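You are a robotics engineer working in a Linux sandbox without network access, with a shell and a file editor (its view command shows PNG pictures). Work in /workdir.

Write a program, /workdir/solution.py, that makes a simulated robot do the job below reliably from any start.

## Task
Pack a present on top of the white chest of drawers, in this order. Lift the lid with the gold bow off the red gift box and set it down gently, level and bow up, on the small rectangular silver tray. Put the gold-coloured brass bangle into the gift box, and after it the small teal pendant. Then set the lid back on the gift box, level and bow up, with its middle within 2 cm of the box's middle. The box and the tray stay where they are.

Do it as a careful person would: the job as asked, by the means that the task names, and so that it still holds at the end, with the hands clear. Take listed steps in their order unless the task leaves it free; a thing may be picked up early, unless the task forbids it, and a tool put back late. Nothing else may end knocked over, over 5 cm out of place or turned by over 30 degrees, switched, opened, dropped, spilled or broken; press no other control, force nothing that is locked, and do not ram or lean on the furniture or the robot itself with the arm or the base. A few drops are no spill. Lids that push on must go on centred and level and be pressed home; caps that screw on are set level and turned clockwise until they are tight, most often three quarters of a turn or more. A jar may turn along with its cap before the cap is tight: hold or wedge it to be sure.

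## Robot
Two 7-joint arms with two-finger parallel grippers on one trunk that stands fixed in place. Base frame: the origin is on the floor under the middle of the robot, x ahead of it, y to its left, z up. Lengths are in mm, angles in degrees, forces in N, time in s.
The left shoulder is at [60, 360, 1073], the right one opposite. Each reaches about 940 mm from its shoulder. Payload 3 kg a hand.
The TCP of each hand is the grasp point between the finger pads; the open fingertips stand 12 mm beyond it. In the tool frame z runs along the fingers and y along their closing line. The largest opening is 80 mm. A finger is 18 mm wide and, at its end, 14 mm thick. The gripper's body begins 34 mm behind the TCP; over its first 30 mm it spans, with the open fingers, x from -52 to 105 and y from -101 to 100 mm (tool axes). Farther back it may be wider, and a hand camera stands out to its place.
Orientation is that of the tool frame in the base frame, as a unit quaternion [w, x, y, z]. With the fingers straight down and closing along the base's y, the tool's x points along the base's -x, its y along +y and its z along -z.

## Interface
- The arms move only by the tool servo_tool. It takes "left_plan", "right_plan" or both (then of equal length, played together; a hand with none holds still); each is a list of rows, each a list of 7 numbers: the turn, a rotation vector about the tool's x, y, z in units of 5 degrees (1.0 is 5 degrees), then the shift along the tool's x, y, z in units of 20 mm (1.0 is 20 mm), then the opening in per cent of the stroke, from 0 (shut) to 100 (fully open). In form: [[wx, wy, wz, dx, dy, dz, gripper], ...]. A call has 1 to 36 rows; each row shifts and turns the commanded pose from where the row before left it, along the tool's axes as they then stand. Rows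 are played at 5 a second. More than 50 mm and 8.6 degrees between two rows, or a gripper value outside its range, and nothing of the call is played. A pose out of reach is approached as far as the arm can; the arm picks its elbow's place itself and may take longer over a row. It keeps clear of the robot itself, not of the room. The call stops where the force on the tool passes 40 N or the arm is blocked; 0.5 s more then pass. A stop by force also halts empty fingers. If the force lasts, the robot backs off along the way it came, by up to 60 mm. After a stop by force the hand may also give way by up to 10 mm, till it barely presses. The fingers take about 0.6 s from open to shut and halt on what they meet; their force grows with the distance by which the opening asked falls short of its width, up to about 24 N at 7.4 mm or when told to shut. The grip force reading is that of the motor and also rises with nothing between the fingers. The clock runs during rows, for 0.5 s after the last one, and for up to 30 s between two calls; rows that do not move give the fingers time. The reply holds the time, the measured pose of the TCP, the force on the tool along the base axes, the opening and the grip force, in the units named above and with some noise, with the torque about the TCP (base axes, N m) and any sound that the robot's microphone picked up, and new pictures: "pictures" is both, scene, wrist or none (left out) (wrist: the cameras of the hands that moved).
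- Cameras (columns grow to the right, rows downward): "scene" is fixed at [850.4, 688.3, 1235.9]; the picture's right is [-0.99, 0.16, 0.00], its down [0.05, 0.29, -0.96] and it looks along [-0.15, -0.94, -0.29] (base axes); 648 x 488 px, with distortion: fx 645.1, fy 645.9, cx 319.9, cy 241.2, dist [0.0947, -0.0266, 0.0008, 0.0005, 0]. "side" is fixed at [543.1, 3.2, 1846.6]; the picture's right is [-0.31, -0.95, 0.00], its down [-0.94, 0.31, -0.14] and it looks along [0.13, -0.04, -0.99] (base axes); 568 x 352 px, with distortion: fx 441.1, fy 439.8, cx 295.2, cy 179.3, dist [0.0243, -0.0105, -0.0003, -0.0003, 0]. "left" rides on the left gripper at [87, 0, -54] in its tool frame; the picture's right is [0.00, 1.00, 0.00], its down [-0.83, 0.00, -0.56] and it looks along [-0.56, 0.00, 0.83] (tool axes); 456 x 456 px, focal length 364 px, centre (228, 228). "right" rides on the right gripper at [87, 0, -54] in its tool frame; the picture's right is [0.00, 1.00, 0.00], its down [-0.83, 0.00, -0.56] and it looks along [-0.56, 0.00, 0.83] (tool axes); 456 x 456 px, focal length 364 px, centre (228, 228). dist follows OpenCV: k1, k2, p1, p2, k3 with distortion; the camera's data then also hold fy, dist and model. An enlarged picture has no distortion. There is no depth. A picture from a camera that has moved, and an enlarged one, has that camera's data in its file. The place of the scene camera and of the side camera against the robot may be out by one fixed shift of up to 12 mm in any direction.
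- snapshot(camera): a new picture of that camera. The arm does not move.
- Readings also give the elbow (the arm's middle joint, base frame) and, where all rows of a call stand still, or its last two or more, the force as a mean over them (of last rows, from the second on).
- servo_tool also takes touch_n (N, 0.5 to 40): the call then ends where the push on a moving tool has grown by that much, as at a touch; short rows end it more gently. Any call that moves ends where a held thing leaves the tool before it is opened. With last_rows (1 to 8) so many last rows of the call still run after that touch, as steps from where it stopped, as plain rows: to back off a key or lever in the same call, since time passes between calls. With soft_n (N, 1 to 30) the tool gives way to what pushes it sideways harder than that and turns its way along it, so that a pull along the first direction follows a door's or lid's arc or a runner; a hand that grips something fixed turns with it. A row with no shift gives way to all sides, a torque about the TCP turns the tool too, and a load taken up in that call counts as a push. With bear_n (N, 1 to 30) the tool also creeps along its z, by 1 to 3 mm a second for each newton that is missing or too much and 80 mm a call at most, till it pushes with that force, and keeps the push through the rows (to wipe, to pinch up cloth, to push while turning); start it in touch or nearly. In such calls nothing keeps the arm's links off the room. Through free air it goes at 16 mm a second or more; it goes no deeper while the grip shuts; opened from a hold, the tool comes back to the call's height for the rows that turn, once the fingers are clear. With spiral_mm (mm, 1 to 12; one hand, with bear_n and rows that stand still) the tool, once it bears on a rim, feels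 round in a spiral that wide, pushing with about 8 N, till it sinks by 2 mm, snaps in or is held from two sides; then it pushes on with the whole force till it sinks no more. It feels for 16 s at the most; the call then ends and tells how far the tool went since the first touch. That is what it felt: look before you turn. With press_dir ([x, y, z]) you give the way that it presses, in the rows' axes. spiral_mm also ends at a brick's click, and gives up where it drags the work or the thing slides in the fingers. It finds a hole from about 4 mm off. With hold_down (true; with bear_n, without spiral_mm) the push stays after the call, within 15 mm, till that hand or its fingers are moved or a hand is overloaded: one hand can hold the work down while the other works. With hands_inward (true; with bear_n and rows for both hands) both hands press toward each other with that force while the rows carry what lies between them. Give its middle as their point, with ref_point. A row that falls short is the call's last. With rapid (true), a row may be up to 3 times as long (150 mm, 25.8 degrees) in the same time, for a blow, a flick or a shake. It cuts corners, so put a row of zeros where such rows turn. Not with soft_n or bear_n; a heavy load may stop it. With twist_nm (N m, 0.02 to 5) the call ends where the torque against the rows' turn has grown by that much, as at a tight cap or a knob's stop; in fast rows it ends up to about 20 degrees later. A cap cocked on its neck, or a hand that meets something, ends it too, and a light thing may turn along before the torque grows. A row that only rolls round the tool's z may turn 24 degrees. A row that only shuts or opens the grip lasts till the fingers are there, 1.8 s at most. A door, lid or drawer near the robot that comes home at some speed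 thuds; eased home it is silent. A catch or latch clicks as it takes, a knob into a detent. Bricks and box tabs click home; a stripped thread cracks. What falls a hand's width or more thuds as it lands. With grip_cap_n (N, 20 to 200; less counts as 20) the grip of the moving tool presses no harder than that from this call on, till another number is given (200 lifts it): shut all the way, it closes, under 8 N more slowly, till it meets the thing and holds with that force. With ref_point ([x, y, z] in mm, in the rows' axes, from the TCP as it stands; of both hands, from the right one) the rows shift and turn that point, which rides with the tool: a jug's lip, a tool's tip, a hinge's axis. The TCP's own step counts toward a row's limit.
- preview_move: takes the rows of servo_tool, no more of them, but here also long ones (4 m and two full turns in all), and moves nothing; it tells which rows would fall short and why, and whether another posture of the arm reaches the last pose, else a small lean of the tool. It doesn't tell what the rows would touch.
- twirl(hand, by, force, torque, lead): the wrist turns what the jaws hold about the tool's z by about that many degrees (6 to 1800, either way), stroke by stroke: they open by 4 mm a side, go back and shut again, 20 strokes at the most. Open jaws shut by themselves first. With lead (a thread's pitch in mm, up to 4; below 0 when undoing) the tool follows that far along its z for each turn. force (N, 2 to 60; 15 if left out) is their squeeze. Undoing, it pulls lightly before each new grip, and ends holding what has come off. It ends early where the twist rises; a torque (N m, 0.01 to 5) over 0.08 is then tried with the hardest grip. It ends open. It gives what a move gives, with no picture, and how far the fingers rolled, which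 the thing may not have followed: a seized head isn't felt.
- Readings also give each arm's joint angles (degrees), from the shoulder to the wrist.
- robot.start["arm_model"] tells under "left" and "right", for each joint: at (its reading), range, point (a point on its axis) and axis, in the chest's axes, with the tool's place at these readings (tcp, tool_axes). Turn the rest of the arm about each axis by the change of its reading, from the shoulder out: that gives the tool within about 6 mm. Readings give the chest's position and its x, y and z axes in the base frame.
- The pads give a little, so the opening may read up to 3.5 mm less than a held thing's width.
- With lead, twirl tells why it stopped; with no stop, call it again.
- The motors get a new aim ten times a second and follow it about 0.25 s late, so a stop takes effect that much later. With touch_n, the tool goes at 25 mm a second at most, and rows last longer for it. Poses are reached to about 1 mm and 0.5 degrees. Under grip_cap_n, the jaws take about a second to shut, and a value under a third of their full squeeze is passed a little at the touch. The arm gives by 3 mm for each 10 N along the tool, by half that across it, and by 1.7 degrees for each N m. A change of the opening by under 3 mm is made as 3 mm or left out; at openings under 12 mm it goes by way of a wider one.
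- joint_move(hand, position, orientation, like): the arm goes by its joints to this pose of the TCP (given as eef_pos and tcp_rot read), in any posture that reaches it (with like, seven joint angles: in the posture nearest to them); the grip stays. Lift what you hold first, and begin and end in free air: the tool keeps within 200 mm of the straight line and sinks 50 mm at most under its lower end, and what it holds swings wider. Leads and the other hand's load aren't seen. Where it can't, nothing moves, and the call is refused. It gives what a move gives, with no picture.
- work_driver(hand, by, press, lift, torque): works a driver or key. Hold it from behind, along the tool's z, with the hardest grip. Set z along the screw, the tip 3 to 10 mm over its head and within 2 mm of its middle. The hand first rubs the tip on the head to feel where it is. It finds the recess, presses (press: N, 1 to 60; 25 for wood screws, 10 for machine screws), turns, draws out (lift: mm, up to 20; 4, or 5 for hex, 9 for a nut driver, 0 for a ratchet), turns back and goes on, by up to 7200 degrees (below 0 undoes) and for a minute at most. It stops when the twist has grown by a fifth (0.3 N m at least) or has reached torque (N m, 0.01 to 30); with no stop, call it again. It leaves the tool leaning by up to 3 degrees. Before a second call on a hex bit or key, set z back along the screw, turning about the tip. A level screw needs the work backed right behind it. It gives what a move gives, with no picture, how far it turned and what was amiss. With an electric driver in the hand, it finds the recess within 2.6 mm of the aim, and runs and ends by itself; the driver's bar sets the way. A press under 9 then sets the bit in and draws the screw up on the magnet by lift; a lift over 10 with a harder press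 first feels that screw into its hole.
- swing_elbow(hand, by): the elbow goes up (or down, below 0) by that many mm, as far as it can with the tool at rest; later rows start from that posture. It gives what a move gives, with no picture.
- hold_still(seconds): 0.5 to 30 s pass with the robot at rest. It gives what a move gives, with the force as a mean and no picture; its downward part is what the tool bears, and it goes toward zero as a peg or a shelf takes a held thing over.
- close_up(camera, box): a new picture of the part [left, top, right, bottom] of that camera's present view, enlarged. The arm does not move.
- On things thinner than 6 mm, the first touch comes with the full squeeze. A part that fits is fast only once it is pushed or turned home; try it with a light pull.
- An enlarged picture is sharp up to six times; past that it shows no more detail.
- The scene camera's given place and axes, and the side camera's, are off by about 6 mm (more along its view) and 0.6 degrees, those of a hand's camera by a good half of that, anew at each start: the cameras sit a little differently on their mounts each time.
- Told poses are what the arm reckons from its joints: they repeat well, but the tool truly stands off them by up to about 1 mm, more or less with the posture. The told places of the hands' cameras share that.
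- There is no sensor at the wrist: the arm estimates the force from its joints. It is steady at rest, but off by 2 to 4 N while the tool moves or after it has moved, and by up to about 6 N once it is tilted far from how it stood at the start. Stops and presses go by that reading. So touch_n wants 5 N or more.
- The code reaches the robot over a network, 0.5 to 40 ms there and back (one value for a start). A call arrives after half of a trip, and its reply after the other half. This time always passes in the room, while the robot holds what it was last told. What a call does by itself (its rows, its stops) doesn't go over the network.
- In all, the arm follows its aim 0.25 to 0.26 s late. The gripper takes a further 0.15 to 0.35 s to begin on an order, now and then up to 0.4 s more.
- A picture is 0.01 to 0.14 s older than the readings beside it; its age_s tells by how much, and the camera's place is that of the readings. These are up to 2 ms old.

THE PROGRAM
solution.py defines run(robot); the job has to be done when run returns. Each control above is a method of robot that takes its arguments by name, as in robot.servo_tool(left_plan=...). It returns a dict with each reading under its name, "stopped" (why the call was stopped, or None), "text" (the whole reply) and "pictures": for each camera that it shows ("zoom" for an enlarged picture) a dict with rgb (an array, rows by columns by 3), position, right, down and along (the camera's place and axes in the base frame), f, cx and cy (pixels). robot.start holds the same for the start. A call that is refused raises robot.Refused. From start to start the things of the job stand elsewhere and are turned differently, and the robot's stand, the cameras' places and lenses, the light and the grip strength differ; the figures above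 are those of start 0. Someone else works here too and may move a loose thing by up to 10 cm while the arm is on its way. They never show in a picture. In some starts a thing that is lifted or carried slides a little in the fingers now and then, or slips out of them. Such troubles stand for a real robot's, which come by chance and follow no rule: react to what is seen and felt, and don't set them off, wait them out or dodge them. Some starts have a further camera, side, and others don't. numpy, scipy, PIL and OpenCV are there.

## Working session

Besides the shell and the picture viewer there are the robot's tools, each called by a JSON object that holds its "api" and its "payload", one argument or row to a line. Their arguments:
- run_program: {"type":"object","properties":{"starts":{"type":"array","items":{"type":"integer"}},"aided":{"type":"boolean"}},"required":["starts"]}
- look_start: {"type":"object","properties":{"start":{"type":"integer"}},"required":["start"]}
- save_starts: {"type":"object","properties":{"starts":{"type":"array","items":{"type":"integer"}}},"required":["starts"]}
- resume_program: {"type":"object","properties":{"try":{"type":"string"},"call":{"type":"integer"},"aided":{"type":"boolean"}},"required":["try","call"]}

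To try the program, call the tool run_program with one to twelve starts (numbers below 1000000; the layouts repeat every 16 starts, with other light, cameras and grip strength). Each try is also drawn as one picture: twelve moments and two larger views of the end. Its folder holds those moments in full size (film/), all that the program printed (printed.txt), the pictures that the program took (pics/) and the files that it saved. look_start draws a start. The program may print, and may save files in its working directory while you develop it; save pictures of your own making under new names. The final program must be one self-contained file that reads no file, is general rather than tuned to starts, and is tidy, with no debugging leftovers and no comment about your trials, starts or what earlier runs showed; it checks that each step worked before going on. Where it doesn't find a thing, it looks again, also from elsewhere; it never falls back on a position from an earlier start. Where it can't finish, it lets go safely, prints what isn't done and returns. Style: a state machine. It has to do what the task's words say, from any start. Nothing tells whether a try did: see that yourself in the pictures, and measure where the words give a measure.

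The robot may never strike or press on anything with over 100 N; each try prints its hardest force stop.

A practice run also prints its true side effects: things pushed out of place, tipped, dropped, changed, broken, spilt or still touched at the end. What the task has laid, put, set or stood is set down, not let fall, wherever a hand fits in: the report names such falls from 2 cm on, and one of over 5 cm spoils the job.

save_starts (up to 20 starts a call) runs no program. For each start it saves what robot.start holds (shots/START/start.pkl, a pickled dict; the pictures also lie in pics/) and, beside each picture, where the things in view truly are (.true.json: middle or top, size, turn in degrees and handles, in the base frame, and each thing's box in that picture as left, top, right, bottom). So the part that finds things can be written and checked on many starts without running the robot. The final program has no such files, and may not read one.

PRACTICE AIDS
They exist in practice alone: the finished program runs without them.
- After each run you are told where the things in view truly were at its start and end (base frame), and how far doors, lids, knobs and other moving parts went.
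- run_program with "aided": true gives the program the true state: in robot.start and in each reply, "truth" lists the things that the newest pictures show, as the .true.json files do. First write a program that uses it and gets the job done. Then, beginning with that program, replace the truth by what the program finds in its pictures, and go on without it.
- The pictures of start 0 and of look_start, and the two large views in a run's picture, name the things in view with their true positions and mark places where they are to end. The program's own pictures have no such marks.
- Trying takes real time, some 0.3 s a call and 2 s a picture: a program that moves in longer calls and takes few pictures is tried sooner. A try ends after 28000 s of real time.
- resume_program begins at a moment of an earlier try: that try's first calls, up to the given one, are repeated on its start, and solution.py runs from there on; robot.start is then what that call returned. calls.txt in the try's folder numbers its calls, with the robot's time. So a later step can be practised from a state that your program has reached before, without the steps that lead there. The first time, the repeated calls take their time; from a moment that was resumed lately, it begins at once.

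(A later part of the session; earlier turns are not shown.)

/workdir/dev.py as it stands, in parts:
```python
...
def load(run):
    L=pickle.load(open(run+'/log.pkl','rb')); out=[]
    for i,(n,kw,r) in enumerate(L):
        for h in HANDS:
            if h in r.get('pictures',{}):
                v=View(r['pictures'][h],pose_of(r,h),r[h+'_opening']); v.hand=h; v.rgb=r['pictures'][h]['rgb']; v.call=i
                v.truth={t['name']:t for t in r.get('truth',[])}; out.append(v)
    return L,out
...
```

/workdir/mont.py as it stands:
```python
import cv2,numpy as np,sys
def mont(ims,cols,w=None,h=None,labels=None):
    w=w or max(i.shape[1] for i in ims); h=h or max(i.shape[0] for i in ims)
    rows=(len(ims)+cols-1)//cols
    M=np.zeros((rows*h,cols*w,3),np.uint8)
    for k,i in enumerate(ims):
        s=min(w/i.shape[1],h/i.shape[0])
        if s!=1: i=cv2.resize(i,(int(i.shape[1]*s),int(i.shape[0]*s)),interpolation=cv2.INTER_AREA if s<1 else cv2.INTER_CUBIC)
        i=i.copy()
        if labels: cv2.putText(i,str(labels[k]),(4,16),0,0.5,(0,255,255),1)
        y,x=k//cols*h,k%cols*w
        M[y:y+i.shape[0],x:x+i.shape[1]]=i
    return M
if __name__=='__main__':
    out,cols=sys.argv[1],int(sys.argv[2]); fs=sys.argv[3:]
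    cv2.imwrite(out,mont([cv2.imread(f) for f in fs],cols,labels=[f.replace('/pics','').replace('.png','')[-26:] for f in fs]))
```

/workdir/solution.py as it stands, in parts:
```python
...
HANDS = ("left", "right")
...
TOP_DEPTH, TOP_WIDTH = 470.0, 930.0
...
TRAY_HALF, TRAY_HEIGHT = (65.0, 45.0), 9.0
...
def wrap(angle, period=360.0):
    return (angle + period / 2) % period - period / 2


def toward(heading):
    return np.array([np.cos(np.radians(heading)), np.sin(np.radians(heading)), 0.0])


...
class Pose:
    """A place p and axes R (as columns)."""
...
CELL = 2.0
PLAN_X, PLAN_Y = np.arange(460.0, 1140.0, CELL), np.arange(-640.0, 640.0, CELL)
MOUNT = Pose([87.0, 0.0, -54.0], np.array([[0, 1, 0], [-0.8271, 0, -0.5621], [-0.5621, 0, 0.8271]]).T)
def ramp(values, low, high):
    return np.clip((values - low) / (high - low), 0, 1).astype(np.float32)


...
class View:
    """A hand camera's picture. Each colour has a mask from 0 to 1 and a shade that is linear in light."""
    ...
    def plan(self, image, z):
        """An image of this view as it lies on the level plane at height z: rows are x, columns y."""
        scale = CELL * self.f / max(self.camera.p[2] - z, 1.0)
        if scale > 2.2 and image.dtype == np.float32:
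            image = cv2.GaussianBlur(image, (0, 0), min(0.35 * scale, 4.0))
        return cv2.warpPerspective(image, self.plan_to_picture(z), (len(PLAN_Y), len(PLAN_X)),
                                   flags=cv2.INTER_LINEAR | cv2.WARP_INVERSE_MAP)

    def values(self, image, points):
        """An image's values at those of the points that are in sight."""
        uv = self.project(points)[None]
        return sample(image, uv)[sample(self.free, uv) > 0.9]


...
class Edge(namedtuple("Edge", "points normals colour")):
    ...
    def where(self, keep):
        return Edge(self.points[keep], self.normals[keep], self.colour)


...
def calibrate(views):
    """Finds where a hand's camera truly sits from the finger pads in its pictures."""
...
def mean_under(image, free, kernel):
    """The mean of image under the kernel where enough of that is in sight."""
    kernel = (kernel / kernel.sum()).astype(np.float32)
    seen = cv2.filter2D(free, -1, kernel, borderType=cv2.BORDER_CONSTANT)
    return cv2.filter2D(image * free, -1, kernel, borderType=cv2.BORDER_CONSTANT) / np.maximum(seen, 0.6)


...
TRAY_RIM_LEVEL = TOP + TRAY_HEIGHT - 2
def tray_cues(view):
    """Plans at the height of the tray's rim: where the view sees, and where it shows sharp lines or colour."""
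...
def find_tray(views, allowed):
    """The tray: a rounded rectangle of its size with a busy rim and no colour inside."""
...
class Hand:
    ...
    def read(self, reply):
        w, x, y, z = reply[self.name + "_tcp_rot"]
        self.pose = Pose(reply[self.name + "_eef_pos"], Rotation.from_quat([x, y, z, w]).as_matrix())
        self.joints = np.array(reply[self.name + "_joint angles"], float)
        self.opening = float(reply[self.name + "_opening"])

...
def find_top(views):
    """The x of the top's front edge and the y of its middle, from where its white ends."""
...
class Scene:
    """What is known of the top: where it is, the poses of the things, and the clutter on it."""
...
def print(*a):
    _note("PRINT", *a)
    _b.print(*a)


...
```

```bash
cd /workdir && grep -n "PIC" runs/022_start98/trace.txt | cut -c1-120 | head -24; cat > t27.py <<'EOF'
import pickle,numpy as np,cv2
src=open('solution.py').read().split('\nimport builtins as _b')[0]; ns={}; exec(src,ns)
globals().update(ns)
L=pickle.load(open('runs/022_start98/log.pkl','rb'))
pics=[(k,r) for k,(n,kw,r) in enumerate(L) if r.get('pictures') and k>0]
print([k for k,_ in pics])
def view(r,mount=MOUNT):
    h=list(r['pictures'])[0]; w,x,y,z=r[h+'_tcp_rot']
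    return View(r['pictures'][h],Pose(r[h+'_eef_pos'],Rotation.from_quat([x,y,z,w]).as_matrix()),r[h+'_opening'],mount)
v1=[view(r) for k,r in pics[:6]]; print(find_top(v1))
v2=[view(r) for k,r in pics[10:16]]
sc=Scene(v1)
print(find_tray(v2,sc.on_top))
from mont import mont
cv2.imwrite('v/a.png',mont([np.ascontiguousarray(list(r['pictures'].values())[0]['rgb'][...,::-1]) for k,r in pics[10:16]],3))
EOF
python3 t27.py
```

```text
5:      #3 l t=147 n=1 [650.2, 450.6, 1245.2] op 80.0 F[-2, 1, -2] q[22, -16, -29, 126, -3, 23, -188] PIC 
8:      #5 l t=149 n=1 [649.5, 259.5, 1245.3] op 80.0 F[-2, 0, 0] q[18, -14, -8, 125, -21, 25, -155] PIC 
11:      #7 l t=151 n=1 [650.3, 69.9, 1244.9] op 80.0 F[-2, 1, -1] q[21, -2, 7, 110, -35, 36, -130] PIC 
16:      #11 r t=157 n=1 [650.0, -450.1, 1245.3] op 79.6 F[0, 0, 0] q[9, -15, -17, 126, 6, 24, -194] PIC 
19:      #13 r t=159 n=1 [651.2, -259.8, 1245.0] op 79.6 F[0, 0, 0] q[3, -14, 7, 126, -14, 24, -160] PIC 
22:      #15 r t=162 n=1 [650.0, -70.2, 1245.2] op 79.6 F[0, 0, 0] q[5, -2, 23, 110, -34, 35, -130] PIC 
34:      #19 r t=178 n=1 [649.7, 94.0, 970.8] op 37.5 F[0, 0, 1] q[30, 32, 9, 95, -10, 34, -170] PIC 
39:      #22 r t=181 n=1 [688.0, 120.0, 957.9] op 37.5 F[1, 1, 0] q[31, 41, 9, 81, -11, 38, -170] PIC 
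47:      #27 r t=190 n=1 [686.0, 120.8, 958.8] op 15.6 F[0, 0, -1] q[32, 41, 8, 82, -10, 38, -170] PIC 
53:      #30 r t=198 n=1 [536.2, -392.0, 956.6] op 15.4 F[1, 0, 0] q[14, -6, -18, 149, -33, 25, -116] PIC 
69:      #42 l t=224 n=1 [649.9, 449.0, 1245.1] op 80.0 F[-2, 0, -2] q[27, -17, -34, 126, -7, 23, -185] PIC 
72:      #44 l t=226 n=1 [650.5, 260.4, 1245.8] op 80.0 F[-1, 0, -2] q[23, -14, -12, 125, -23, 26, -154] PIC 
75:      #46 l t=228 n=1 [649.6, 69.6, 1244.8] op 80.0 F[-1, 1, -1] q[26, -2, 2, 110, -35, 36, -129] PIC 
80:      #50 r t=234 n=1 [649.3, -449.5, 1245.5] op 79.8 F[1, -1, 0] q[25, -17, -32, 126, -6, 24, -186] PIC 
83:      #52 r t=237 n=1 [650.7, -260.2, 1244.8] op 79.8 F[1, 0, 0] q[21, -14, -11, 125, -23, 25, -154] PIC 
86:      #54 r t=239 n=1 [650.9, -70.4, 1245.2] op 79.8 F[2, -2, 1] q[25, -2, 4, 110, -35, 36, -129] PIC 
101:      #58 l t=254 n=1 [649.1, 450.1, 1245.7] op 80.0 F[-3, 0, -2] q[32, -19, -39, 126, -12, 24, -181] PIC 
104:      #60 l t=256 n=1 [650.3, 260.5, 1244.9] op 80.0 F[-1, 1, -1] q[28, -14, -17, 125, -26, 26, -151] PIC 
107:      #62 l t=259 n=1 [649.5, 69.7, 1244.7] op 80.0 F[-3, -1, -1] q[32, -2, -3, 110, -35, 36, -129] PIC 
112:      #66 r t=264 n=1 [650.1, -450.1, 1244.9] op 79.8 F[1, 0, 1] q[29, -18, -36, 126, -8, 24, -184] PIC 
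115:      #68 r t=268 n=1 [650.6, -260.5, 1245.1] op 79.8 F[1, 0, 1] q[25, -14, -14, 125, -24, 26, -153] PIC 
118:      #70 r t=270 n=1 [650.6, -69.0, 1245.1] op 79.8 F[0, 0, 2] q[29, -2, 0, 110, -35, 36, -129] PIC 
133:      #74 l t=287 n=1 [650.2, 449.6, 1244.8] op 80.0 F[-2, 1, -1] q[36, -20, -43, 126, -15, 24, -179] PIC 
136:      #76 l t=289 n=1 [649.7, 260.6, 1245.1] op 80.0 F[-2, -1, -1] q[32, -15, -21, 125, -28, 26, -150] PIC 
[3, 5, 7, 11, 13, 15, 19, 22, 27, 30, 42, 44, 46, 50, 52, 54, 58, 60, 62, 66, 68, 70, 74, 76, 78, 82, 84, 86, 90, 92, 94, 98, 100, 102]
(520.0, -15.0)
[724.0, -378.0, 860.0] yaw 88.0 tilt 0.0
```

View /workdir/v/a.png

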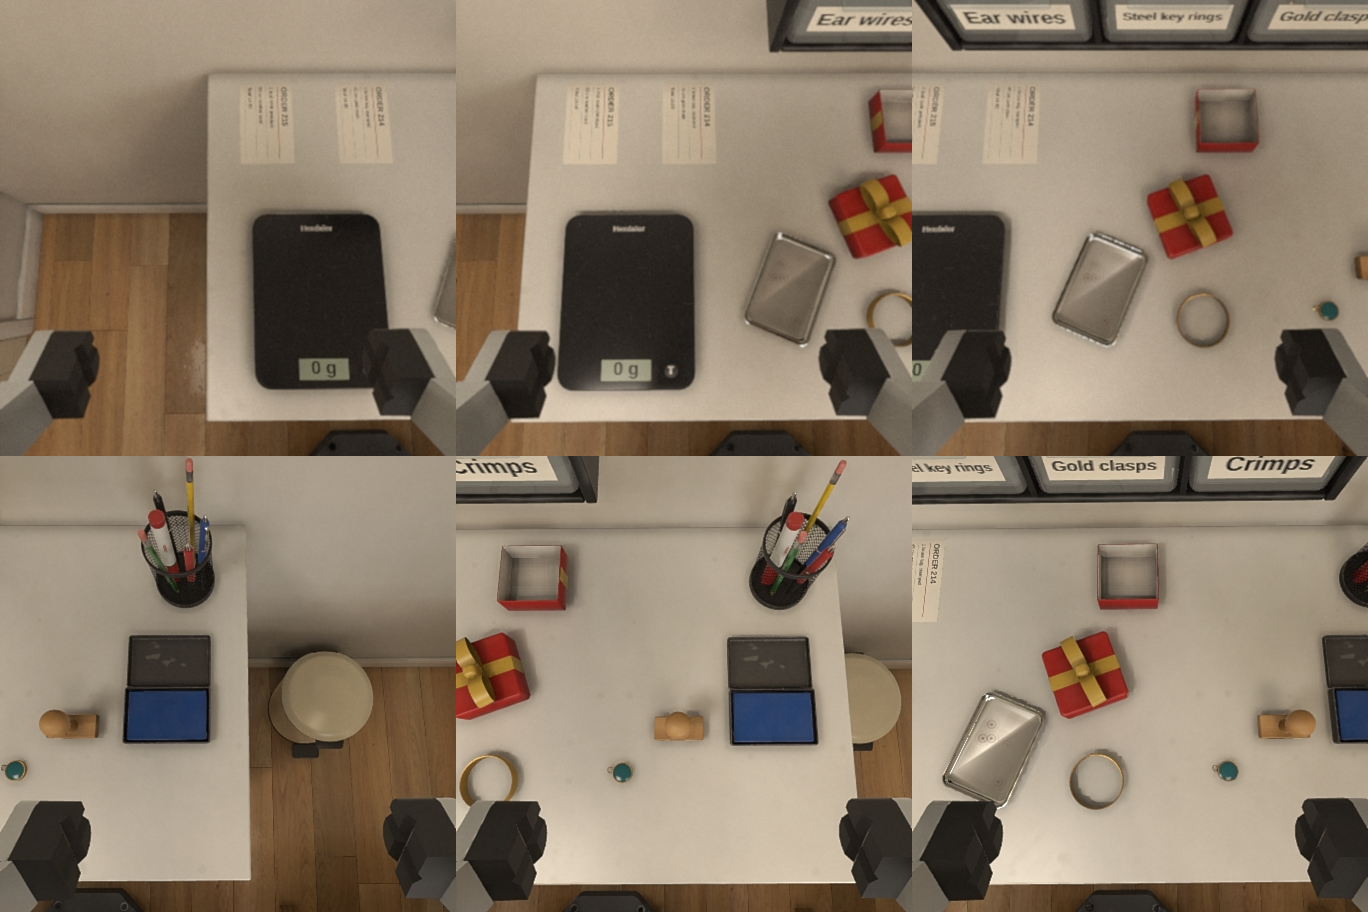

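```bash
cd /workdir && ls runs | tr '\n' ' '; cat > t28.py <<'EOF'
import pickle,numpy as np,cv2,glob,re,os
src=open('solution.py').read().split('\nimport builtins as _b')[0]; ns={}; exec(src,ns)
globals().update(ns)
out={}
for run in sorted(glob.glob('runs/*')):
    if not os.path.exists(run+'/log.pkl') or int(run.split('/')[1][:3])<10: continue
    try: L=pickle.load(open(run+'/log.pkl','rb'))
    except Exception as e: continue
    cur=[];k0=None
    for k,(n,kw,r) in enumerate(L):
        if k and r.get('pictures'):
            h=list(r['pictures'])[0]
            if abs(r[h+'_eef_pos'][2]-1245)<4 and abs(r[h+'_eef_pos'][0]-650)<4:
                cur.append((h,{a:r[a] for a in (h+'_tcp_rot',h+'_eef_pos',h+'_opening')},r['pictures'][h],r.get('truth')))
                if len(cur)==6:
                    first={h:({a:L[0][2][a] for a in (h+'_tcp_rot',h+'_eef_pos',h+'_opening')},L[0][2]['pictures'][h]) for h in HANDS}
                    out[(run[5:],k)]=(cur,first); cur=[]
pickle.dump(out,open('v/surveys.pkl','wb'))
print(len(out)); print(list(out))
print([ (t['name'],t.get('centre')) for t in list(out.values())[-1][0][2][3]])
EOF
python3 t28.py
```

```text
002_start3 003_start3 004_start3 005_start0 005_start1 005_start6 005_start9 006_start16 007_start17 007_start18 007_start22 007_start23 007_start24 007_start25 007_start27 007_start28 007_start30 007_start31 008_start19 009_start17 009_start19 009_start22 009_start31 010_start17 010_start22 010_start23 010_start28 010_start30 010_start31 011_start22 012_start22 013_start22 013_start31 013_start32 013_start34 013_start36 013_start37 013_start40 013_start41 013_start42 013_start43 013_start45 014_start22 014_start41 014_start52 014_start53 014_start55 015_start52 016_start52 017_start64 017_start65 017_start67 017_start70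 017_start71 017_start72 017_start73 017_start76 017_start78 017_start79 018_start65 018_start67 019_start67 019_start72 020_start65 020_start78 020_start82 020_start84 020_start90 020_start91 021_start100 021_start101 021_start102 021_start103 021_start104 021_start105 021_start106 021_start107 021_start108 021_start97 021_start98 021_start99 022_start98 93
[('010_start17', 19), ('010_start22', 19), ('010_start23', 19), ('010_start28', 19), ('010_start28', 151), ('010_start30', 19), ('010_start31', 19), ('013_start22', 19), ('013_start22', 46), ('013_start22', 73), ('013_start31', 19), ('013_start32', 19), ('013_start34', 19), ('013_start36', 19), ('013_start37', 19), ('013_start40', 19), ('013_start40', 87), ('013_start40', 103), ('013_start40', 119), ('013_start40', 135), ('013_start41', 19), ('013_start42', 19), ('013_start43', 19), ('013_start45', 19), ('014_start22', 19), ('014_start22', 53), ('014_start41', 19), ('014_start41', 61), ('014_start52', 19), ('014_start52', 61), ('014_start52', 124), ('014_start52', 163), ('014_start52', 202), ('014_start52', 241), ('014_start52', 257), ('014_start52', 273), ('014_start52', 289), ('014_start53', 19), ('014_start55', 19), ('015_start52', 15), ('016_start52', 15), ('017_start64', 19), ('017_start65', 19), ('017_start65', 185), ('017_start67', 19), ('017_start67', 81), ('017_start70', 19), ('017_start71', 19), ('017_start72', 19), ('017_start73', 19), ('017_start76', 19), ('017_start78', 19), ('017_start78', 81), ('017_start78', 117), ('017_start78', 168), ('017_start78', 245), ('017_start79', 19), ('018_start65', 19), ('018_start67', 19), ('019_start67', 19), ('019_start72', 19), ('020_start65', 19), ('020_start65', 136), ('020_start65', 152), ('020_start78', 19), ('020_start82', 19), ('020_start84', 19), ('020_start90',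 19), ('020_start91', 19), ('021_start100', 19), ('021_start101', 19), ('021_start101', 80), ('021_start102', 19), ('021_start103', 19), ('021_start104', 19), ('021_start105', 19), ('021_start106', 19), ('021_start107', 19), ('021_start108', 19), ('021_start97', 19), ('021_start98', 19), ('021_start98', 84), ('021_start98', 121), ('021_start98', 157), ('021_start98', 212), ('021_start98', 249), ('021_start98', 285), ('021_start99', 19), ('022_start98', 15), ('022_start98', 54), ('022_start98', 70), ('022_start98', 86), ('022_start98', 102)]
[('box lid', [776.0, 2.0, 886.0]), ('silver tray', None), ('brass bangle', [641.0, -13.0, 868.0]), ('gift box', [912.0, -53.0, 876.0]), ('teal resin pendant', [653.0, -174.0, 863.0]), ('middle second small parts cabinet drawer', [915.0, 48.0, 1257.0]), ('middle left small parts cabinet drawer', [915.0, 145.0, 1257.0]), ('bottom second small parts cabinet drawer', [915.0, 48.0, 1160.0]), ('bottom left small parts cabinet drawer', [915.0, 145.0, 1160.0]), ('middle third small parts cabinet drawer', [915.0, -49.0, 1257.0]), ('bottom third small parts cabinet drawer', [915.0, -49.0, 1160.0]), ('top third small parts cabinet drawer', [915.0, -49.0, 1354.0]), ('middle right small parts cabinet drawer', [915.0, -146.0, 1257.0]), ('ink pad', [757.0, -370.0, 868.0]), ('bottom right small parts cabinet drawer', [915.0, -146.0, 1160.0]), ('top right small parts cabinet drawer', [915.0, -146.0, 1354.0])]
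```

```bash
cd /workdir && cat > t29.py <<'EOF'
import pickle,numpy as np,cv2,sys
src=open('solution.py').read().split('\nimport builtins as _b')[0]; ns={}; exec(src,ns)
globals().update(ns)
S=pickle.load(open('v/surveys.pkl','rb'))
def mk(h,r,pic):
    w,x,y,z=r[h+'_tcp_rot']
    return View(pic,Pose(r[h+'_eef_pos'],Rotation.from_quat([x,y,z,w]).as_matrix()),r[h+'_opening'])
out={}
for key,(cur,first) in S.items():
    if key[1]!=19 and key!=('022_start98',54): continue
    tr=[t for c in cur for t in (c[3] or []) if t['name']=='silver tray']
    if not tr: print('no truth',key); continue
    vs=[mk(*c[:3]) for c in cur]
    mounts={}
    for i,h in enumerate(HANDS):
        mounts[h]=calibrate([mk(h,*first[h])]+vs[3*i:3*i+3])
    out[key]=(cur,{h:(m.p,m.R) for h,m in mounts.items()},tr[0],find_top(vs))
print(tr[0])
pickle.dump(out,open('v/surveys1.pkl','wb')); print(len(out))
EOF
OMP_NUM_THREADS=1 python3 t29.py
```

```text
{'name': 'silver tray', 'top': [683.0, 119.0, 864.0], 'size': [118.0, 78.0], 'yaw': -23.0}
55
```

```bash
cd /workdir && cat > t30.py <<'EOF'
import pickle,numpy as np,cv2,sys
src=open('solution.py').read().split('\nimport builtins as _b')[0]; ns={}; exec(src,ns)
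globals().update(ns)
S=pickle.load(open('v/surveys1.pkl','rb'))
def mk(h,r,pic,m):
    w,x,y,z=r[h+'_tcp_rot']
    v=View(pic,Pose(r[h+'_eef_pos'],Rotation.from_quat([x,y,z,w]).as_matrix()),r[h+'_opening'],Pose(*m))
    return v
def terms(views,allowed):
    margin=44
    window = tuple(slice(max(k.min() - margin, 0), k.max() + margin) for k in np.nonzero(allowed))
    def cues(view):
        c=tray_cues(view)
        th=view.plan(view.mask["thing"], TRAY_RIM_LEVEL)
        return np.array([*c,c[0]*th])
    seen, busy, colour, thing = (cue[window] for cue in sum(map(cues, views)))
    n=np.maximum(seen,1); busy,colour,thing,free=busy/n,colour/n,thing/n,np.minimum(seen,1)
    r = np.arange(-margin, margin + 1) * CELL
    x, y = np.meshgrid(r, r, indexing="ij")
    T=[]
    for yaw in range(0, 180, 4):
        c, s, _ = toward(yaw)
        u, v = np.abs(c * x + s * y) - TRAY_HALF[0], np.abs(c * y - s * x) - TRAY_HALF[1]
        ends, sides, edge = (np.abs(u + 3) < 4) & (v < -6), (np.abs(v + 3) < 4) & (u < -6), np.maximum(u, v)
        T.append([np.minimum(mean_under(busy, free, ends), mean_under(busy, free, sides)),mean_under(busy, free, np.abs(edge - 9) < 3),
                  mean_under(colour, free, edge < -14),mean_under(thing, free, edge < -14)])
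    return np.array(T),window
for key,(cur,mounts,tr,(front,middle)) in S.items():
    vs=[mk(*c[:3],mounts[c[0]]) for c in cur]
    on=np.outer((PLAN_X > front) & (PLAN_X < front + TOP_DEPTH),np.abs(PLAN_Y - middle) < TOP_WIDTH / 2).astype(np.float32)
    T,w=terms(vs,on); X,Y=PLAN_X[w[0]],PLAN_Y[w[1]]
    d=np.hypot(X[:,None]-tr['top'][0],Y-tr['top'][1]); line=''
    for col in (2,3):
        sc=(T[:,0]-T[:,1]-T[:,col])*on[w]
        t=np.where(d<15,sc,-1); f=np.where(d>30,sc,-1)
        a=np.unravel_index(t.argmax(),t.shape); b=np.unravel_index(f.argmax(),f.shape)
        line+=' | true %.2f %s false %.2f %s at %d %d'%(t.max(),T[a[0],:,a[1],a[2]].round(2),f.max(),T[b[0],:,b[1],b[2]].round(2),X[b[1]],Y[b[2]])
    print(key[0],line,flush=True)
EOF
OMP_NUM_THREADS=1 timeout 570 python3 t30.py
```

```text
010_start17  | true 0.61 [0.73 0.12 0.   0.02] false 0.38 [0.51 0.06 0.06 0.99] at 796 -424 | true 0.59 [0.73 0.12 0.   0.02] false 0.31 [ 0.37  0.06 -0.   -0.  ] at 632 -478
010_start22  | true 0.56 [0.64 0.08 0.   0.04] false 0.40 [0.47 0.04 0.03 1.  ] at 696 -372 | true 0.52 [0.64 0.08 0.   0.04] false 0.27 [ 0.33  0.06  0.   -0.  ] at 566 -410
010_start23  | true 0.53 [ 0.64  0.11 -0.    0.  ] false 0.34 [0.44 0.04 0.06 1.  ] at 742 -472 | true 0.53 [ 0.64  0.11 -0.    0.  ] false 0.27 [ 0.42  0.15 -0.   -0.  ] at 636 -528
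010_start28  | true 0.63 [0.71 0.08 0.   0.02] false 0.40 [0.51 0.05 0.06 0.98] at 712 -376 | true 0.61 [0.71 0.08 0.   0.02] false 0.39 [ 0.46  0.07 -0.   -0.  ] at 586 -432
010_start30  | true 0.66 [0.76 0.11 0.   0.05] false 0.40 [ 0.54  0.13 -0.   -0.  ] at 688 -428 | true 0.61 [0.76 0.11 0.   0.05] false 0.40 [ 0.54  0.13 -0.   -0.  ] at 688 -428
010_start31  | true 0.56 [0.69 0.13 0.   0.  ] false 0.40 [0.51 0.07 0.04 0.99] at 742 -418 | true 0.56 [0.69 0.13 0.   0.  ] false 0.37 [ 0.47  0.09 -0.   -0.  ] at 636 -482
013_start22  | true 0.55 [ 0.63  0.07 -0.    0.04] false 0.39 [0.5  0.05 0.06 0.99] at 698 -374 | true 0.52 [ 0.63  0.07 -0.    0.04] false 0.26 [ 0.33  0.07 -0.   -0.  ] at 568 -412
013_start31  | true 0.56 [0.68 0.12 0.   0.  ] false 0.40 [0.52 0.08 0.04 1.  ] at 742 -418 | true 0.56 [0.68 0.12 0.   0.  ] false 0.37 [ 0.47  0.1  -0.   -0.  ] at 636 -482
013_start32  | true 0.53 [0.64 0.11 0.   0.12] false 0.39 [0.48 0.06 0.02 0.79] at 792 -412 | true 0.41 [0.64 0.11 0.   0.12] false 0.37 [ 0.48  0.11 -0.    0.  ] at 636 -482
013_start34  | true 0.50 [0.61 0.11 0.   0.  ] false 0.38 [ 0.45  0.06 -0.   -0.  ] at 584 -432 | true 0.50 [0.61 0.11 0.   0.  ] false 0.38 [ 0.45  0.06 -0.   -0.  ] at 584 -432
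013_start36  | true 0.46 [ 0.58  0.13 -0.    0.  ] false 0.38 [0.48 0.05 0.05 1.  ] at 686 -332 | true 0.46 [ 0.58  0.13 -0.    0.  ] false 0.31 [ 0.43  0.12  0.   -0.  ] at 634 -428
013_start37  | true 0.63 [ 0.7   0.08 -0.    0.  ] false 0.39 [0.51 0.05 0.08 1.  ] at 740 -336 | true 0.63 [ 0.7   0.08 -0.    0.  ] false 0.32 [ 0.43  0.12  0.   -0.  ] at 684 -426
013_start40  | true 0.72 [0.78 0.06 0.   0.09] false 0.36 [0.48 0.05 0.06 1.  ] at 794 -422 | true 0.63 [0.77 0.05 0.   0.09] false 0.32 [ 0.38  0.05 -0.   -0.  ] at 632 -480
013_start41  | true 0.51 [ 0.63  0.12 -0.    0.  ] false 0.48 [0.54 0.05 0.02 0.98] at 636 -320 | true 0.51 [ 0.63  0.12 -0.    0.  ] false 0.34 [ 0.45  0.11 -0.    0.  ] at 568 -414
013_start42  | true 0.62 [0.72 0.09 0.   0.1 ] false 0.37 [0.5  0.06 0.06 0.99] at 756 -422 | true 0.52 [0.72 0.09 0.   0.1 ] false 0.33 [ 0.41  0.08 -0.   -0.  ] at 632 -478
013_start43  | true 0.59 [0.72 0.13 0.   0.1 ] false 0.35 [0.49 0.06 0.07 0.97] at 694 -374 | true 0.49 [0.72 0.13 0.   0.1 ] false 0.31 [ 0.41  0.09 -0.   -0.  ] at 616 -462
013_start45  | true 0.44 [0.52 0.08 0.   0.  ] false 0.43 [ 0.53  0.1   0.   -0.  ] at 584 -430 | true 0.44 [0.52 0.08 0.   0.  ] false 0.43 [ 0.53  0.1   0.   -0.  ] at 584 -430
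014_start22  | true 0.55 [ 0.63  0.08 -0.    0.04] false 0.41 [0.5  0.04 0.05 0.99] at 698 -374 | true 0.51 [ 0.63  0.08 -0.    0.04] false 0.26 [ 0.34  0.07 -0.   -0.  ] at 568 -410
014_start41  | true 0.52 [ 0.63  0.1  -0.    0.  ] false 0.48 [0.54 0.05 0.02 0.99] at 636 -318 | true 0.52 [ 0.63  0.1  -0.    0.  ] false 0.35 [ 0.47  0.12 -0.   -0.  ] at 566 -412
014_start52  | true 0.50 [0.63 0.13 0.   0.  ] false 0.43 [0.51 0.04 0.04 1.  ] at 688 -336 | true 0.50 [0.63 0.13 0.   0.  ] false 0.30 [0.45 0.14 0.   0.  ] at 636 -430
014_start53  | true 0.53 [0.62 0.09 0.   0.  ] false 0.38 [0.52 0.05 0.09 1.  ] at 744 -338 | true 0.53 [0.62 0.09 0.   0.  ] false 0.32 [ 0.43  0.11 -0.   -0.  ] at 686 -428
014_start55  | true 0.43 [0.56 0.13 0.   0.  ] false 0.39 [0.47 0.07 0.01 0.76] at 814 -460 | true 0.43 [0.56 0.13 0.   0.  ] false 0.33 [0.5  0.17 0.   0.  ] at 636 -530
017_start64  | true 0.61 [0.68 0.07 0.   0.13] false 0.38 [0.48 0.05 0.05 0.99] at 722 -424 | true 0.48 [0.68 0.07 0.   0.13] false 0.33 [ 0.44  0.11 -0.    0.  ] at 634 -480
017_start65  | true 0.55 [0.67 0.12 0.   0.01] false 0.39 [0.48 0.06 0.03 1.  ] at 800 -422 | true 0.54 [0.67 0.12 0.   0.01] false 0.36 [ 0.41  0.05 -0.   -0.  ] at 636 -480
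017_start67  | true 0.65 [0.72 0.08 0.   0.  ] false 0.38 [0.48 0.05 0.05 1.  ] at 688 -420 | true 0.65 [0.72 0.08 0.   0.  ] false 0.30 [ 0.41  0.11 -0.    0.  ] at 616 -510
017_start70  | true 0.54 [0.65 0.1  0.   0.07] false 0.47 [0.56 0.05 0.05 1.  ] at 700 -374 | true 0.49 [0.66 0.11 0.   0.05] false 0.33 [0.4  0.07 0.   0.  ] at 568 -412
017_start71  | true 0.51 [ 0.64  0.13 -0.    0.01] false 0.38 [0.47 0.05 0.04 1.  ] at 744 -474 | true 0.50 [ 0.64  0.13 -0.    0.01] false 0.26 [0.35 0.08 0.   0.01] at 698 -98
017_start72  | true 0.65 [0.74 0.09 0.   0.06] false 0.40 [0.51 0.05 0.05 1.  ] at 798 -424 | true 0.59 [0.74 0.09 0.   0.06] false 0.33 [ 0.39  0.06 -0.   -0.  ] at 636 -482
017_start73  | true 0.56 [ 0.64  0.08 -0.    0.  ] false 0.40 [0.5  0.06 0.03 0.96] at 636 -320 | true 0.56 [ 0.64  0.08 -0.    0.  ] false 0.35 [ 0.46  0.11 -0.   -0.  ] at 586 -430
017_start76  | true 0.50 [ 0.61  0.11 -0.    0.07] false 0.38 [0.52 0.06 0.07 0.98] at 712 -376 | true 0.43 [ 0.61  0.11 -0.    0.07] false 0.38 [ 0.45  0.07 -0.   -0.  ] at 588 -432
017_start78  | true 0.45 [0.58 0.13 0.   0.  ] false 0.39 [0.5  0.04 0.07 1.  ] at 740 -336 | true 0.45 [0.58 0.13 0.   0.  ] false 0.29 [ 0.41  0.12 -0.    0.  ] at 684 -428
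017_start79  | true 0.50 [0.61 0.11 0.   0.  ] false 0.39 [0.49 0.06 0.05 1.  ] at 736 -422 | true 0.50 [0.61 0.11 0.   0.  ] false 0.30 [ 0.35  0.05 -0.    0.  ] at 612 -462
018_start65  | true 0.54 [0.68 0.14 0.   0.01] false 0.41 [0.48 0.06 0.02 1.  ] at 800 -422 | true 0.53 [0.68 0.14 0.   0.01] false 0.35 [ 0.4   0.05  0.   -0.  ] at 636 -482
018_start67  | true 0.64 [ 0.72  0.08 -0.    0.  ] false 0.41 [0.51 0.05 0.05 1.  ] at 688 -420 | true 0.64 [ 0.72  0.08 -0.    0.  ] false 0.30 [ 0.41  0.11  0.   -0.  ] at 614 -510
019_start67  | true 0.65 [0.72 0.08 0.   0.  ] false 0.40 [0.51 0.05 0.06 1.  ] at 688 -420 | true 0.65 [0.72 0.08 0.   0.  ] false 0.29 [ 0.39  0.11  0.   -0.  ] at 614 -508
019_start72  | true 0.66 [0.75 0.09 0.   0.06] false 0.40 [0.51 0.06 0.05 1.  ] at 798 -424 | true 0.60 [0.75 0.09 0.   0.06] false 0.34 [ 0.41  0.07 -0.   -0.  ] at 636 -480
020_start65  | true 0.55 [0.69 0.14 0.   0.01] false 0.40 [0.49 0.06 0.03 1.  ] at 800 -422 | true 0.54 [0.69 0.14 0.   0.01] false 0.35 [ 0.4   0.05 -0.   -0.  ] at 636 -482
020_start78  | true 0.47 [0.6  0.12 0.   0.  ] false 0.38 [0.51 0.05 0.08 1.  ] at 742 -334 | true 0.47 [0.6  0.12 0.   0.  ] false 0.30 [ 0.41  0.11 -0.   -0.  ] at 684 -428
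020_start82  | true 0.53 [0.65 0.11 0.   0.  ] false 0.44 [ 0.49  0.05 -0.   -0.  ] at 584 -434 | true 0.53 [0.65 0.11 0.   0.  ] false 0.44 [ 0.49  0.05 -0.   -0.  ] at 584 -434
020_start84  | true 0.59 [0.72 0.13 0.   0.  ] false 0.41 [0.5  0.04 0.05 1.  ] at 686 -334 | true 0.59 [0.72 0.13 0.   0.  ] false 0.28 [ 0.36  0.08 -0.    0.  ] at 692 -6
020_start90  | true 0.60 [0.76 0.16 0.   0.13] false 0.38 [0.49 0.06 0.05 1.  ] at 758 -422 | true 0.47 [0.76 0.16 0.   0.13] false 0.28 [ 0.37  0.08 -0.   -0.  ] at 634 -482
020_start91  | true 0.60 [0.75 0.15 0.   0.12] false 0.41 [0.5  0.04 0.05 1.  ] at 688 -372 | true 0.48 [0.75 0.15 0.   0.12] false 0.32 [ 0.42  0.1   0.   -0.  ] at 614 -462
021_start100  | true 0.54 [0.63 0.09 0.   0.  ] false 0.44 [0.55 0.05 0.07 0.99] at 690 -336 | true 0.54 [0.63 0.09 0.   0.  ] false 0.36 [ 0.5   0.13  0.   -0.  ] at 634 -430
021_start101  | true 0.56 [0.64 0.09 0.   0.  ] false 0.37 [ 0.49  0.12  0.   -0.  ] at 682 -430 | true 0.55 [0.64 0.09 0.   0.  ] false 0.37 [ 0.49  0.12  0.   -0.  ] at 682 -430
021_start102  | true 0.53 [ 0.59  0.07 -0.    0.03] false 0.39 [0.47 0.04 0.03 1.  ] at 696 -372 | true 0.51 [ 0.59  0.07 -0.    0.02] false 0.31 [ 0.37  0.06 -0.   -0.  ] at 568 -412
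021_start103  | true 0.49 [0.62 0.13 0.   0.  ] false 0.36 [0.45 0.05 0.03 1.  ] at 742 -468 | true 0.49 [0.62 0.13 0.   0.  ] false 0.26 [0.33 0.07 0.   0.  ] at 614 -510
021_start104  | true 0.64 [0.72 0.08 0.   0.08] false 0.42 [0.51 0.06 0.02 1.  ] at 796 -422 | true 0.55 [0.72 0.08 0.   0.08] false 0.38 [ 0.43  0.05 -0.   -0.  ] at 634 -482
021_start105  | true 0.50 [ 0.65  0.14 -0.   -0.  ] false 0.45 [0.54 0.04 0.05 0.99] at 640 -316 | true 0.50 [ 0.65  0.14 -0.   -0.  ] false 0.33 [ 0.46  0.13 -0.   -0.  ] at 590 -430
021_start106  | true 0.63 [ 0.77  0.14 -0.    0.07] false 0.37 [0.47 0.06 0.03 0.77] at 828 -412 | true 0.55 [ 0.79  0.16 -0.    0.07] false 0.27 [ 0.34  0.07  0.   -0.  ] at 636 -480
021_start107  | true 0.48 [0.61 0.13 0.   0.1 ] false 0.34 [0.43 0.07 0.03 0.85] at 758 -358 | true 0.37 [0.61 0.13 0.   0.1 ] false 0.33 [0.43 0.09 0.   0.  ] at 614 -460
021_start108  | true 0.43 [ 0.57  0.14 -0.    0.05] false 0.37 [ 0.45  0.08 -0.   -0.  ] at 586 -432 | true 0.38 [0.57 0.14 0.   0.05] false 0.37 [ 0.45  0.08 -0.   -0.  ] at 586 -432
021_start97  | true 0.51 [ 0.67  0.16 -0.    0.01] false 0.37 [0.47 0.06 0.04 1.  ] at 798 -426 | true 0.49 [ 0.67  0.16 -0.    0.01] false 0.36 [ 0.41  0.06 -0.   -0.  ] at 634 -484
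021_start98  | true 0.41 [ 0.54  0.13 -0.    0.  ] false 0.40 [ 0.46  0.05 -0.   -0.  ] at 588 -434 | true 0.41 [ 0.54  0.13 -0.    0.  ] false 0.40 [ 0.46  0.05 -0.   -0.  ] at 588 -434
021_start99  | true 0.59 [ 0.69  0.1  -0.    0.  ] false 0.39 [0.48 0.06 0.03 0.79] at 756 -412 | true 0.59 [ 0.69  0.1  -0.    0.  ] false 0.32 [ 0.44  0.12 -0.    0.  ] at 614 -512
022_start98  | true 0.39 [ 0.53  0.14 -0.    0.  ] false 0.42 [0.5  0.04 0.04 1.  ] at 726 -374 | true 0.39 [ 0.53  0.14 -0.    0.  ] false 0.42 [ 0.47  0.05 -0.   -0.  ] at 588 -434
```

```bash
cd /workdir && cat > t31.py <<'EOF'
import pickle,numpy as np,cv2,sys
src=open('solution.py').read().split('\nimport builtins as _b')[0]; ns={}; exec(src,ns)
globals().update(ns)
S=pickle.load(open('v/surveys1.pkl','rb'))
def mk(h,r,pic,m):
    w,x,y,z=r[h+'_tcp_rot']
    v=View(pic,Pose(r[h+'_eef_pos'],Rotation.from_quat([x,y,z,w]).as_matrix()),r[h+'_opening'],Pose(*m))
    return v
def terms(views,allowed):
    margin=44
    window = tuple(slice(max(k.min() - margin, 0), k.max() + margin) for k in np.nonzero(allowed))
    def cues(view):
        c=tray_cues(view)
        th=view.plan(view.mask["thing"], TRAY_RIM_LEVEL)
        return np.array([*c,c[0]*th])
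    seen, busy, colour, thing = (cue[window] for cue in sum(map(cues, views)))
    n=np.maximum(seen,1); busy,colour,thing,free=busy/n,colour/n,thing/n,np.minimum(seen,1)
    r = np.arange(-margin, margin + 1) * CELL
    x, y = np.meshgrid(r, r, indexing="ij")
    T=[]
    for yaw in range(0, 180, 4):
        c, s, _ = toward(yaw)
        U,V=c * x + s * y,c * y - s * x
        u, v = np.abs(U) - TRAY_HALF[0], np.abs(V) - TRAY_HALF[1]
        ends, sides, edge = (np.abs(u + 3) < 4) & (v < -6), (np.abs(v + 3) < 4) & (u < -6), np.maximum(u, v)
        four=np.sort([mean_under(busy, free, k) for k in (ends&(U>0),ends&(U<0),sides&(V>0),sides&(V<0))],0)
        T.append([*four,mean_under(busy, free, np.abs(edge - 9) < 3),
                  mean_under(colour, free, edge < -14),mean_under(thing, free, edge < -14)])
    return np.array(T),window
R=[]
for key,(cur,mounts,tr,(front,middle)) in list(S.items())[int(sys.argv[1])::2]:
    vs=[mk(*c[:3],mounts[c[0]]) for c in cur]
    on=np.outer((PLAN_X > front) & (PLAN_X < front + TOP_DEPTH),np.abs(PLAN_Y - middle) < TOP_WIDTH / 2).astype(np.float32)
    T,w=terms(vs,on); X,Y=PLAN_X[w[0]],PLAN_Y[w[1]]
    d=np.hypot(X[:,None]-tr['top'][0],Y-tr['top'][1]); line=''
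    pen=np.maximum(T[:,5],ramp(T[:,6],0.25,1.0))
    for sc in (T[:,0]-T[:,4]-pen,(T[:,0]+T[:,1])/2-T[:,4]-pen,T[:,:4].mean(1)-T[:,4]-pen, T[:,0]-0.5*T[:,4]-pen):
        sc=sc*on[w]
        t=np.where(d<15,sc,-1); f=np.where(d>30,sc,-1)
        a=np.unravel_index(t.argmax(),t.shape); b=np.unravel_index(f.argmax(),f.shape)
        line+=' | %.2f/%.2f e%.0f %.0f'%(t.max(),f.max(),d[a[1],a[2]],wrap(4*a[0]-tr['yaw'],180))
    print(key[0],line,flush=True)
EOF
(OMP_NUM_THREADS=1 timeout 570 python3 t31.py 0 > v/o0.txt & OMP_NUM_THREADS=1 timeout 570 python3 t31.py 1 > v/o1.txt; wait); cat v/o0.txt v/o1.txt | sort
```

```text
010_start17  | 0.51/0.16 e3 1 | 0.57/0.16 e0 1 | 0.64/0.37 e0 1 | 0.57/0.17 e3 1
010_start22  | 0.54/0.11 e4 -1 | 0.56/0.12 e6 -5 | 0.63/0.34 e3 -1 | 0.59/0.16 e4 -1
010_start23  | 0.51/0.16 e2 1 | 0.53/0.16 e4 1 | 0.64/0.31 e2 1 | 0.57/0.20 e2 1
010_start28  | 0.62/0.17 e4 -1 | 0.63/0.27 e4 -1 | 0.70/0.42 e2 -1 | 0.66/0.19 e6 -1
010_start30  | 0.57/0.16 e4 2 | 0.61/0.17 e5 -2 | 0.67/0.41 e5 -2 | 0.64/0.19 e2 2
010_start31  | 0.55/0.15 e3 0 | 0.56/0.17 e2 0 | 0.60/0.41 e2 0 | 0.61/0.20 e3 0
013_start22  | 0.52/0.15 e7 -1 | 0.55/0.16 e4 -5 | 0.63/0.33 e3 -1 | 0.57/0.16 e7 -1
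013_start31  | 0.54/0.16 e3 0 | 0.56/0.17 e2 0 | 0.60/0.47 e2 0 | 0.60/0.19 e3 0
013_start32  | 0.53/0.15 e5 2 | 0.53/0.15 e5 2 | 0.57/0.40 e5 2 | 0.57/0.17 e5 2
013_start34  | 0.47/0.17 e6 -1 | 0.50/0.18 e3 -1 | 0.59/0.39 e3 -1 | 0.52/0.26 e6 -1
013_start36  | 0.42/0.12 e3 0 | 0.46/0.14 e1 0 | 0.57/0.34 e3 0 | 0.49/0.16 e5 0
013_start37  | 0.58/0.15 e2 1 | 0.62/0.16 e3 1 | 0.68/0.36 e2 1 | 0.62/0.17 e4 -3
013_start40  | 0.68/0.14 e2 -1 | 0.69/0.15 e2 -1 | 0.73/0.33 e2 -1 | 0.71/0.16 e2 -1
013_start41  | 0.51/0.11 e4 0 | 0.51/0.22 e2 0 | 0.58/0.37 e2 0 | 0.56/0.18 e4 0
013_start42  | 0.61/0.12 e3 1 | 0.62/0.14 e3 1 | 0.69/0.33 e3 1 | 0.67/0.18 e0 1
013_start43  | 0.51/0.13 e2 -1 | 0.58/0.15 e4 -1 | 0.64/0.32 e4 -1 | 0.58/0.16 e2 -1
013_start45  | 0.39/0.11 e4 2 | 0.44/0.20 e4 2 | 0.52/0.51 e4 -2 | 0.42/0.17 e4 2
014_start22  | 0.52/0.12 e4 -5 | 0.55/0.12 e6 -5 | 0.62/0.32 e3 -1 | 0.57/0.15 e4 -5
014_start41  | 0.52/0.13 e4 0 | 0.52/0.22 e2 0 | 0.60/0.38 e2 0 | 0.57/0.17 e4 0
014_start52  | 0.47/0.13 e1 0 | 0.50/0.14 e3 0 | 0.60/0.36 e3 0 | 0.54/0.16 e1 0
014_start53  | 0.50/0.10 e4 1 | 0.52/0.15 e4 1 | 0.62/0.38 e4 1 | 0.55/0.14 e2 1
014_start55  | 0.40/0.13 e1 1 | 0.43/0.15 e1 1 | 0.57/0.34 e1 1 | 0.46/0.16 e1 1
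017_start64  | 0.54/0.14 e1 -2 | 0.61/0.15 e1 -2 | 0.68/0.36 e3 -2 | 0.58/0.17 e1 -2
017_start65  | 0.50/0.14 e4 1 | 0.53/0.15 e2 1 | 0.58/0.41 e2 1 | 0.56/0.17 e2 1
017_start67  | 0.64/0.10 e1 -2 | 0.65/0.18 e1 -2 | 0.69/0.35 e1 -2 | 0.68/0.16 e1 -2
017_start70  | 0.53/0.14 e6 -1 | 0.54/0.15 e3 -1 | 0.62/0.34 e4 -1 | 0.58/0.18 e6 -5
017_start71  | 0.49/0.18 e4 5 | 0.51/0.18 e4 5 | 0.61/0.28 e4 1 | 0.55/0.20 e4 5
017_start72  | 0.58/0.13 e3 -1 | 0.59/0.15 e1 -1 | 0.66/0.37 e3 -1 | 0.62/0.15 e3 -1
017_start73  | 0.54/0.12 e4 0 | 0.56/0.23 e4 0 | 0.62/0.39 e2 0 | 0.58/0.17 e4 0
017_start76  | 0.47/0.13 e4 -1 | 0.50/0.22 e4 -1 | 0.60/0.41 e2 -1 | 0.53/0.16 e2 -5
017_start78  | 0.41/0.12 e5 -2 | 0.45/0.13 e2 2 | 0.54/0.34 e2 -2 | 0.50/0.18 e4 -2
017_start79  | 0.46/0.13 e4 -4 | 0.50/0.14 e4 0 | 0.57/0.39 e4 0 | 0.52/0.20 e4 -4
018_start65  | 0.49/0.12 e4 1 | 0.54/0.14 e2 1 | 0.58/0.41 e2 1 | 0.56/0.17 e2 1
018_start67  | 0.63/0.10 e1 -2 | 0.64/0.18 e1 -2 | 0.67/0.34 e1 -2 | 0.67/0.15 e1 -2
019_start67  | 0.64/0.10 e1 -2 | 0.65/0.17 e1 -2 | 0.68/0.34 e1 -2 | 0.68/0.15 e1 -2
019_start72  | 0.57/0.13 e3 -1 | 0.59/0.14 e1 -1 | 0.66/0.38 e3 -1 | 0.62/0.15 e3 -1
020_start65  | 0.50/0.12 e2 1 | 0.55/0.13 e2 1 | 0.60/0.37 e2 1 | 0.57/0.17 e2 1
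020_start78  | 0.42/0.13 e5 -2 | 0.47/0.14 e4 2 | 0.56/0.34 e2 2 | 0.51/0.19 e5 -2
020_start82  | 0.44/0.17 e6 3 | 0.52/0.18 e3 -1 | 0.58/0.45 e3 -1 | 0.49/0.22 e6 3
020_start84  | 0.54/0.15 e5 0 | 0.59/0.15 e3 0 | 0.65/0.31 e3 0 | 0.60/0.16 e5 0
020_start90  | 0.59/0.14 e4 1 | 0.60/0.15 e2 1 | 0.67/0.32 e3 1 | 0.67/0.20 e4 1
020_start91  | 0.55/0.13 e2 3 | 0.58/0.14 e1 -1 | 0.63/0.34 e1 -1 | 0.62/0.15 e4 3
021_start100  | 0.50/0.11 e3 -4 | 0.54/0.13 e1 0 | 0.65/0.38 e1 0 | 0.57/0.17 e3 -4
021_start101  | 0.49/0.09 e4 1 | 0.54/0.14 e4 1 | 0.61/0.40 e4 1 | 0.54/0.15 e3 1
021_start102  | 0.50/0.10 e6 0 | 0.52/0.11 e3 0 | 0.58/0.33 e3 0 | 0.53/0.16 e6 -4
021_start103  | 0.49/0.15 e3 5 | 0.49/0.15 e3 1 | 0.59/0.28 e1 1 | 0.56/0.18 e3 5
021_start104  | 0.58/0.12 e1 -1 | 0.59/0.13 e2 3 | 0.65/0.41 e1 -1 | 0.62/0.16 e1 -1
021_start105  | 0.45/0.10 e4 0 | 0.49/0.20 e4 0 | 0.54/0.37 e4 0 | 0.53/0.18 e4 0
021_start106  | 0.61/0.18 e4 1 | 0.62/0.18 e4 1 | 0.66/0.30 e4 1 | 0.69/0.20 e4 1
021_start107  | 0.45/0.11 e4 3 | 0.46/0.13 e5 -1 | 0.53/0.36 e6 -1 | 0.51/0.17 e4 3
021_start108  | 0.38/0.18 e2 -1 | 0.43/0.19 e2 -1 | 0.56/0.40 e2 3 | 0.46/0.20 e2 -1
021_start97  | 0.42/0.11 e4 1 | 0.47/0.13 e2 1 | 0.54/0.36 e2 1 | 0.50/0.16 e4 1
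021_start98  | 0.39/0.16 e5 -1 | 0.41/0.17 e5 -1 | 0.51/0.43 e3 -1 | 0.45/0.26 e5 -1
021_start99  | 0.57/0.10 e1 -2 | 0.58/0.14 e1 -2 | 0.63/0.35 e3 -2 | 0.62/0.17 e1 -2
022_start98  | 0.37/0.15 e3 -1 | 0.39/0.16 e5 -1 | 0.51/0.43 e4 -1 | 0.45/0.20 e3 -1
```

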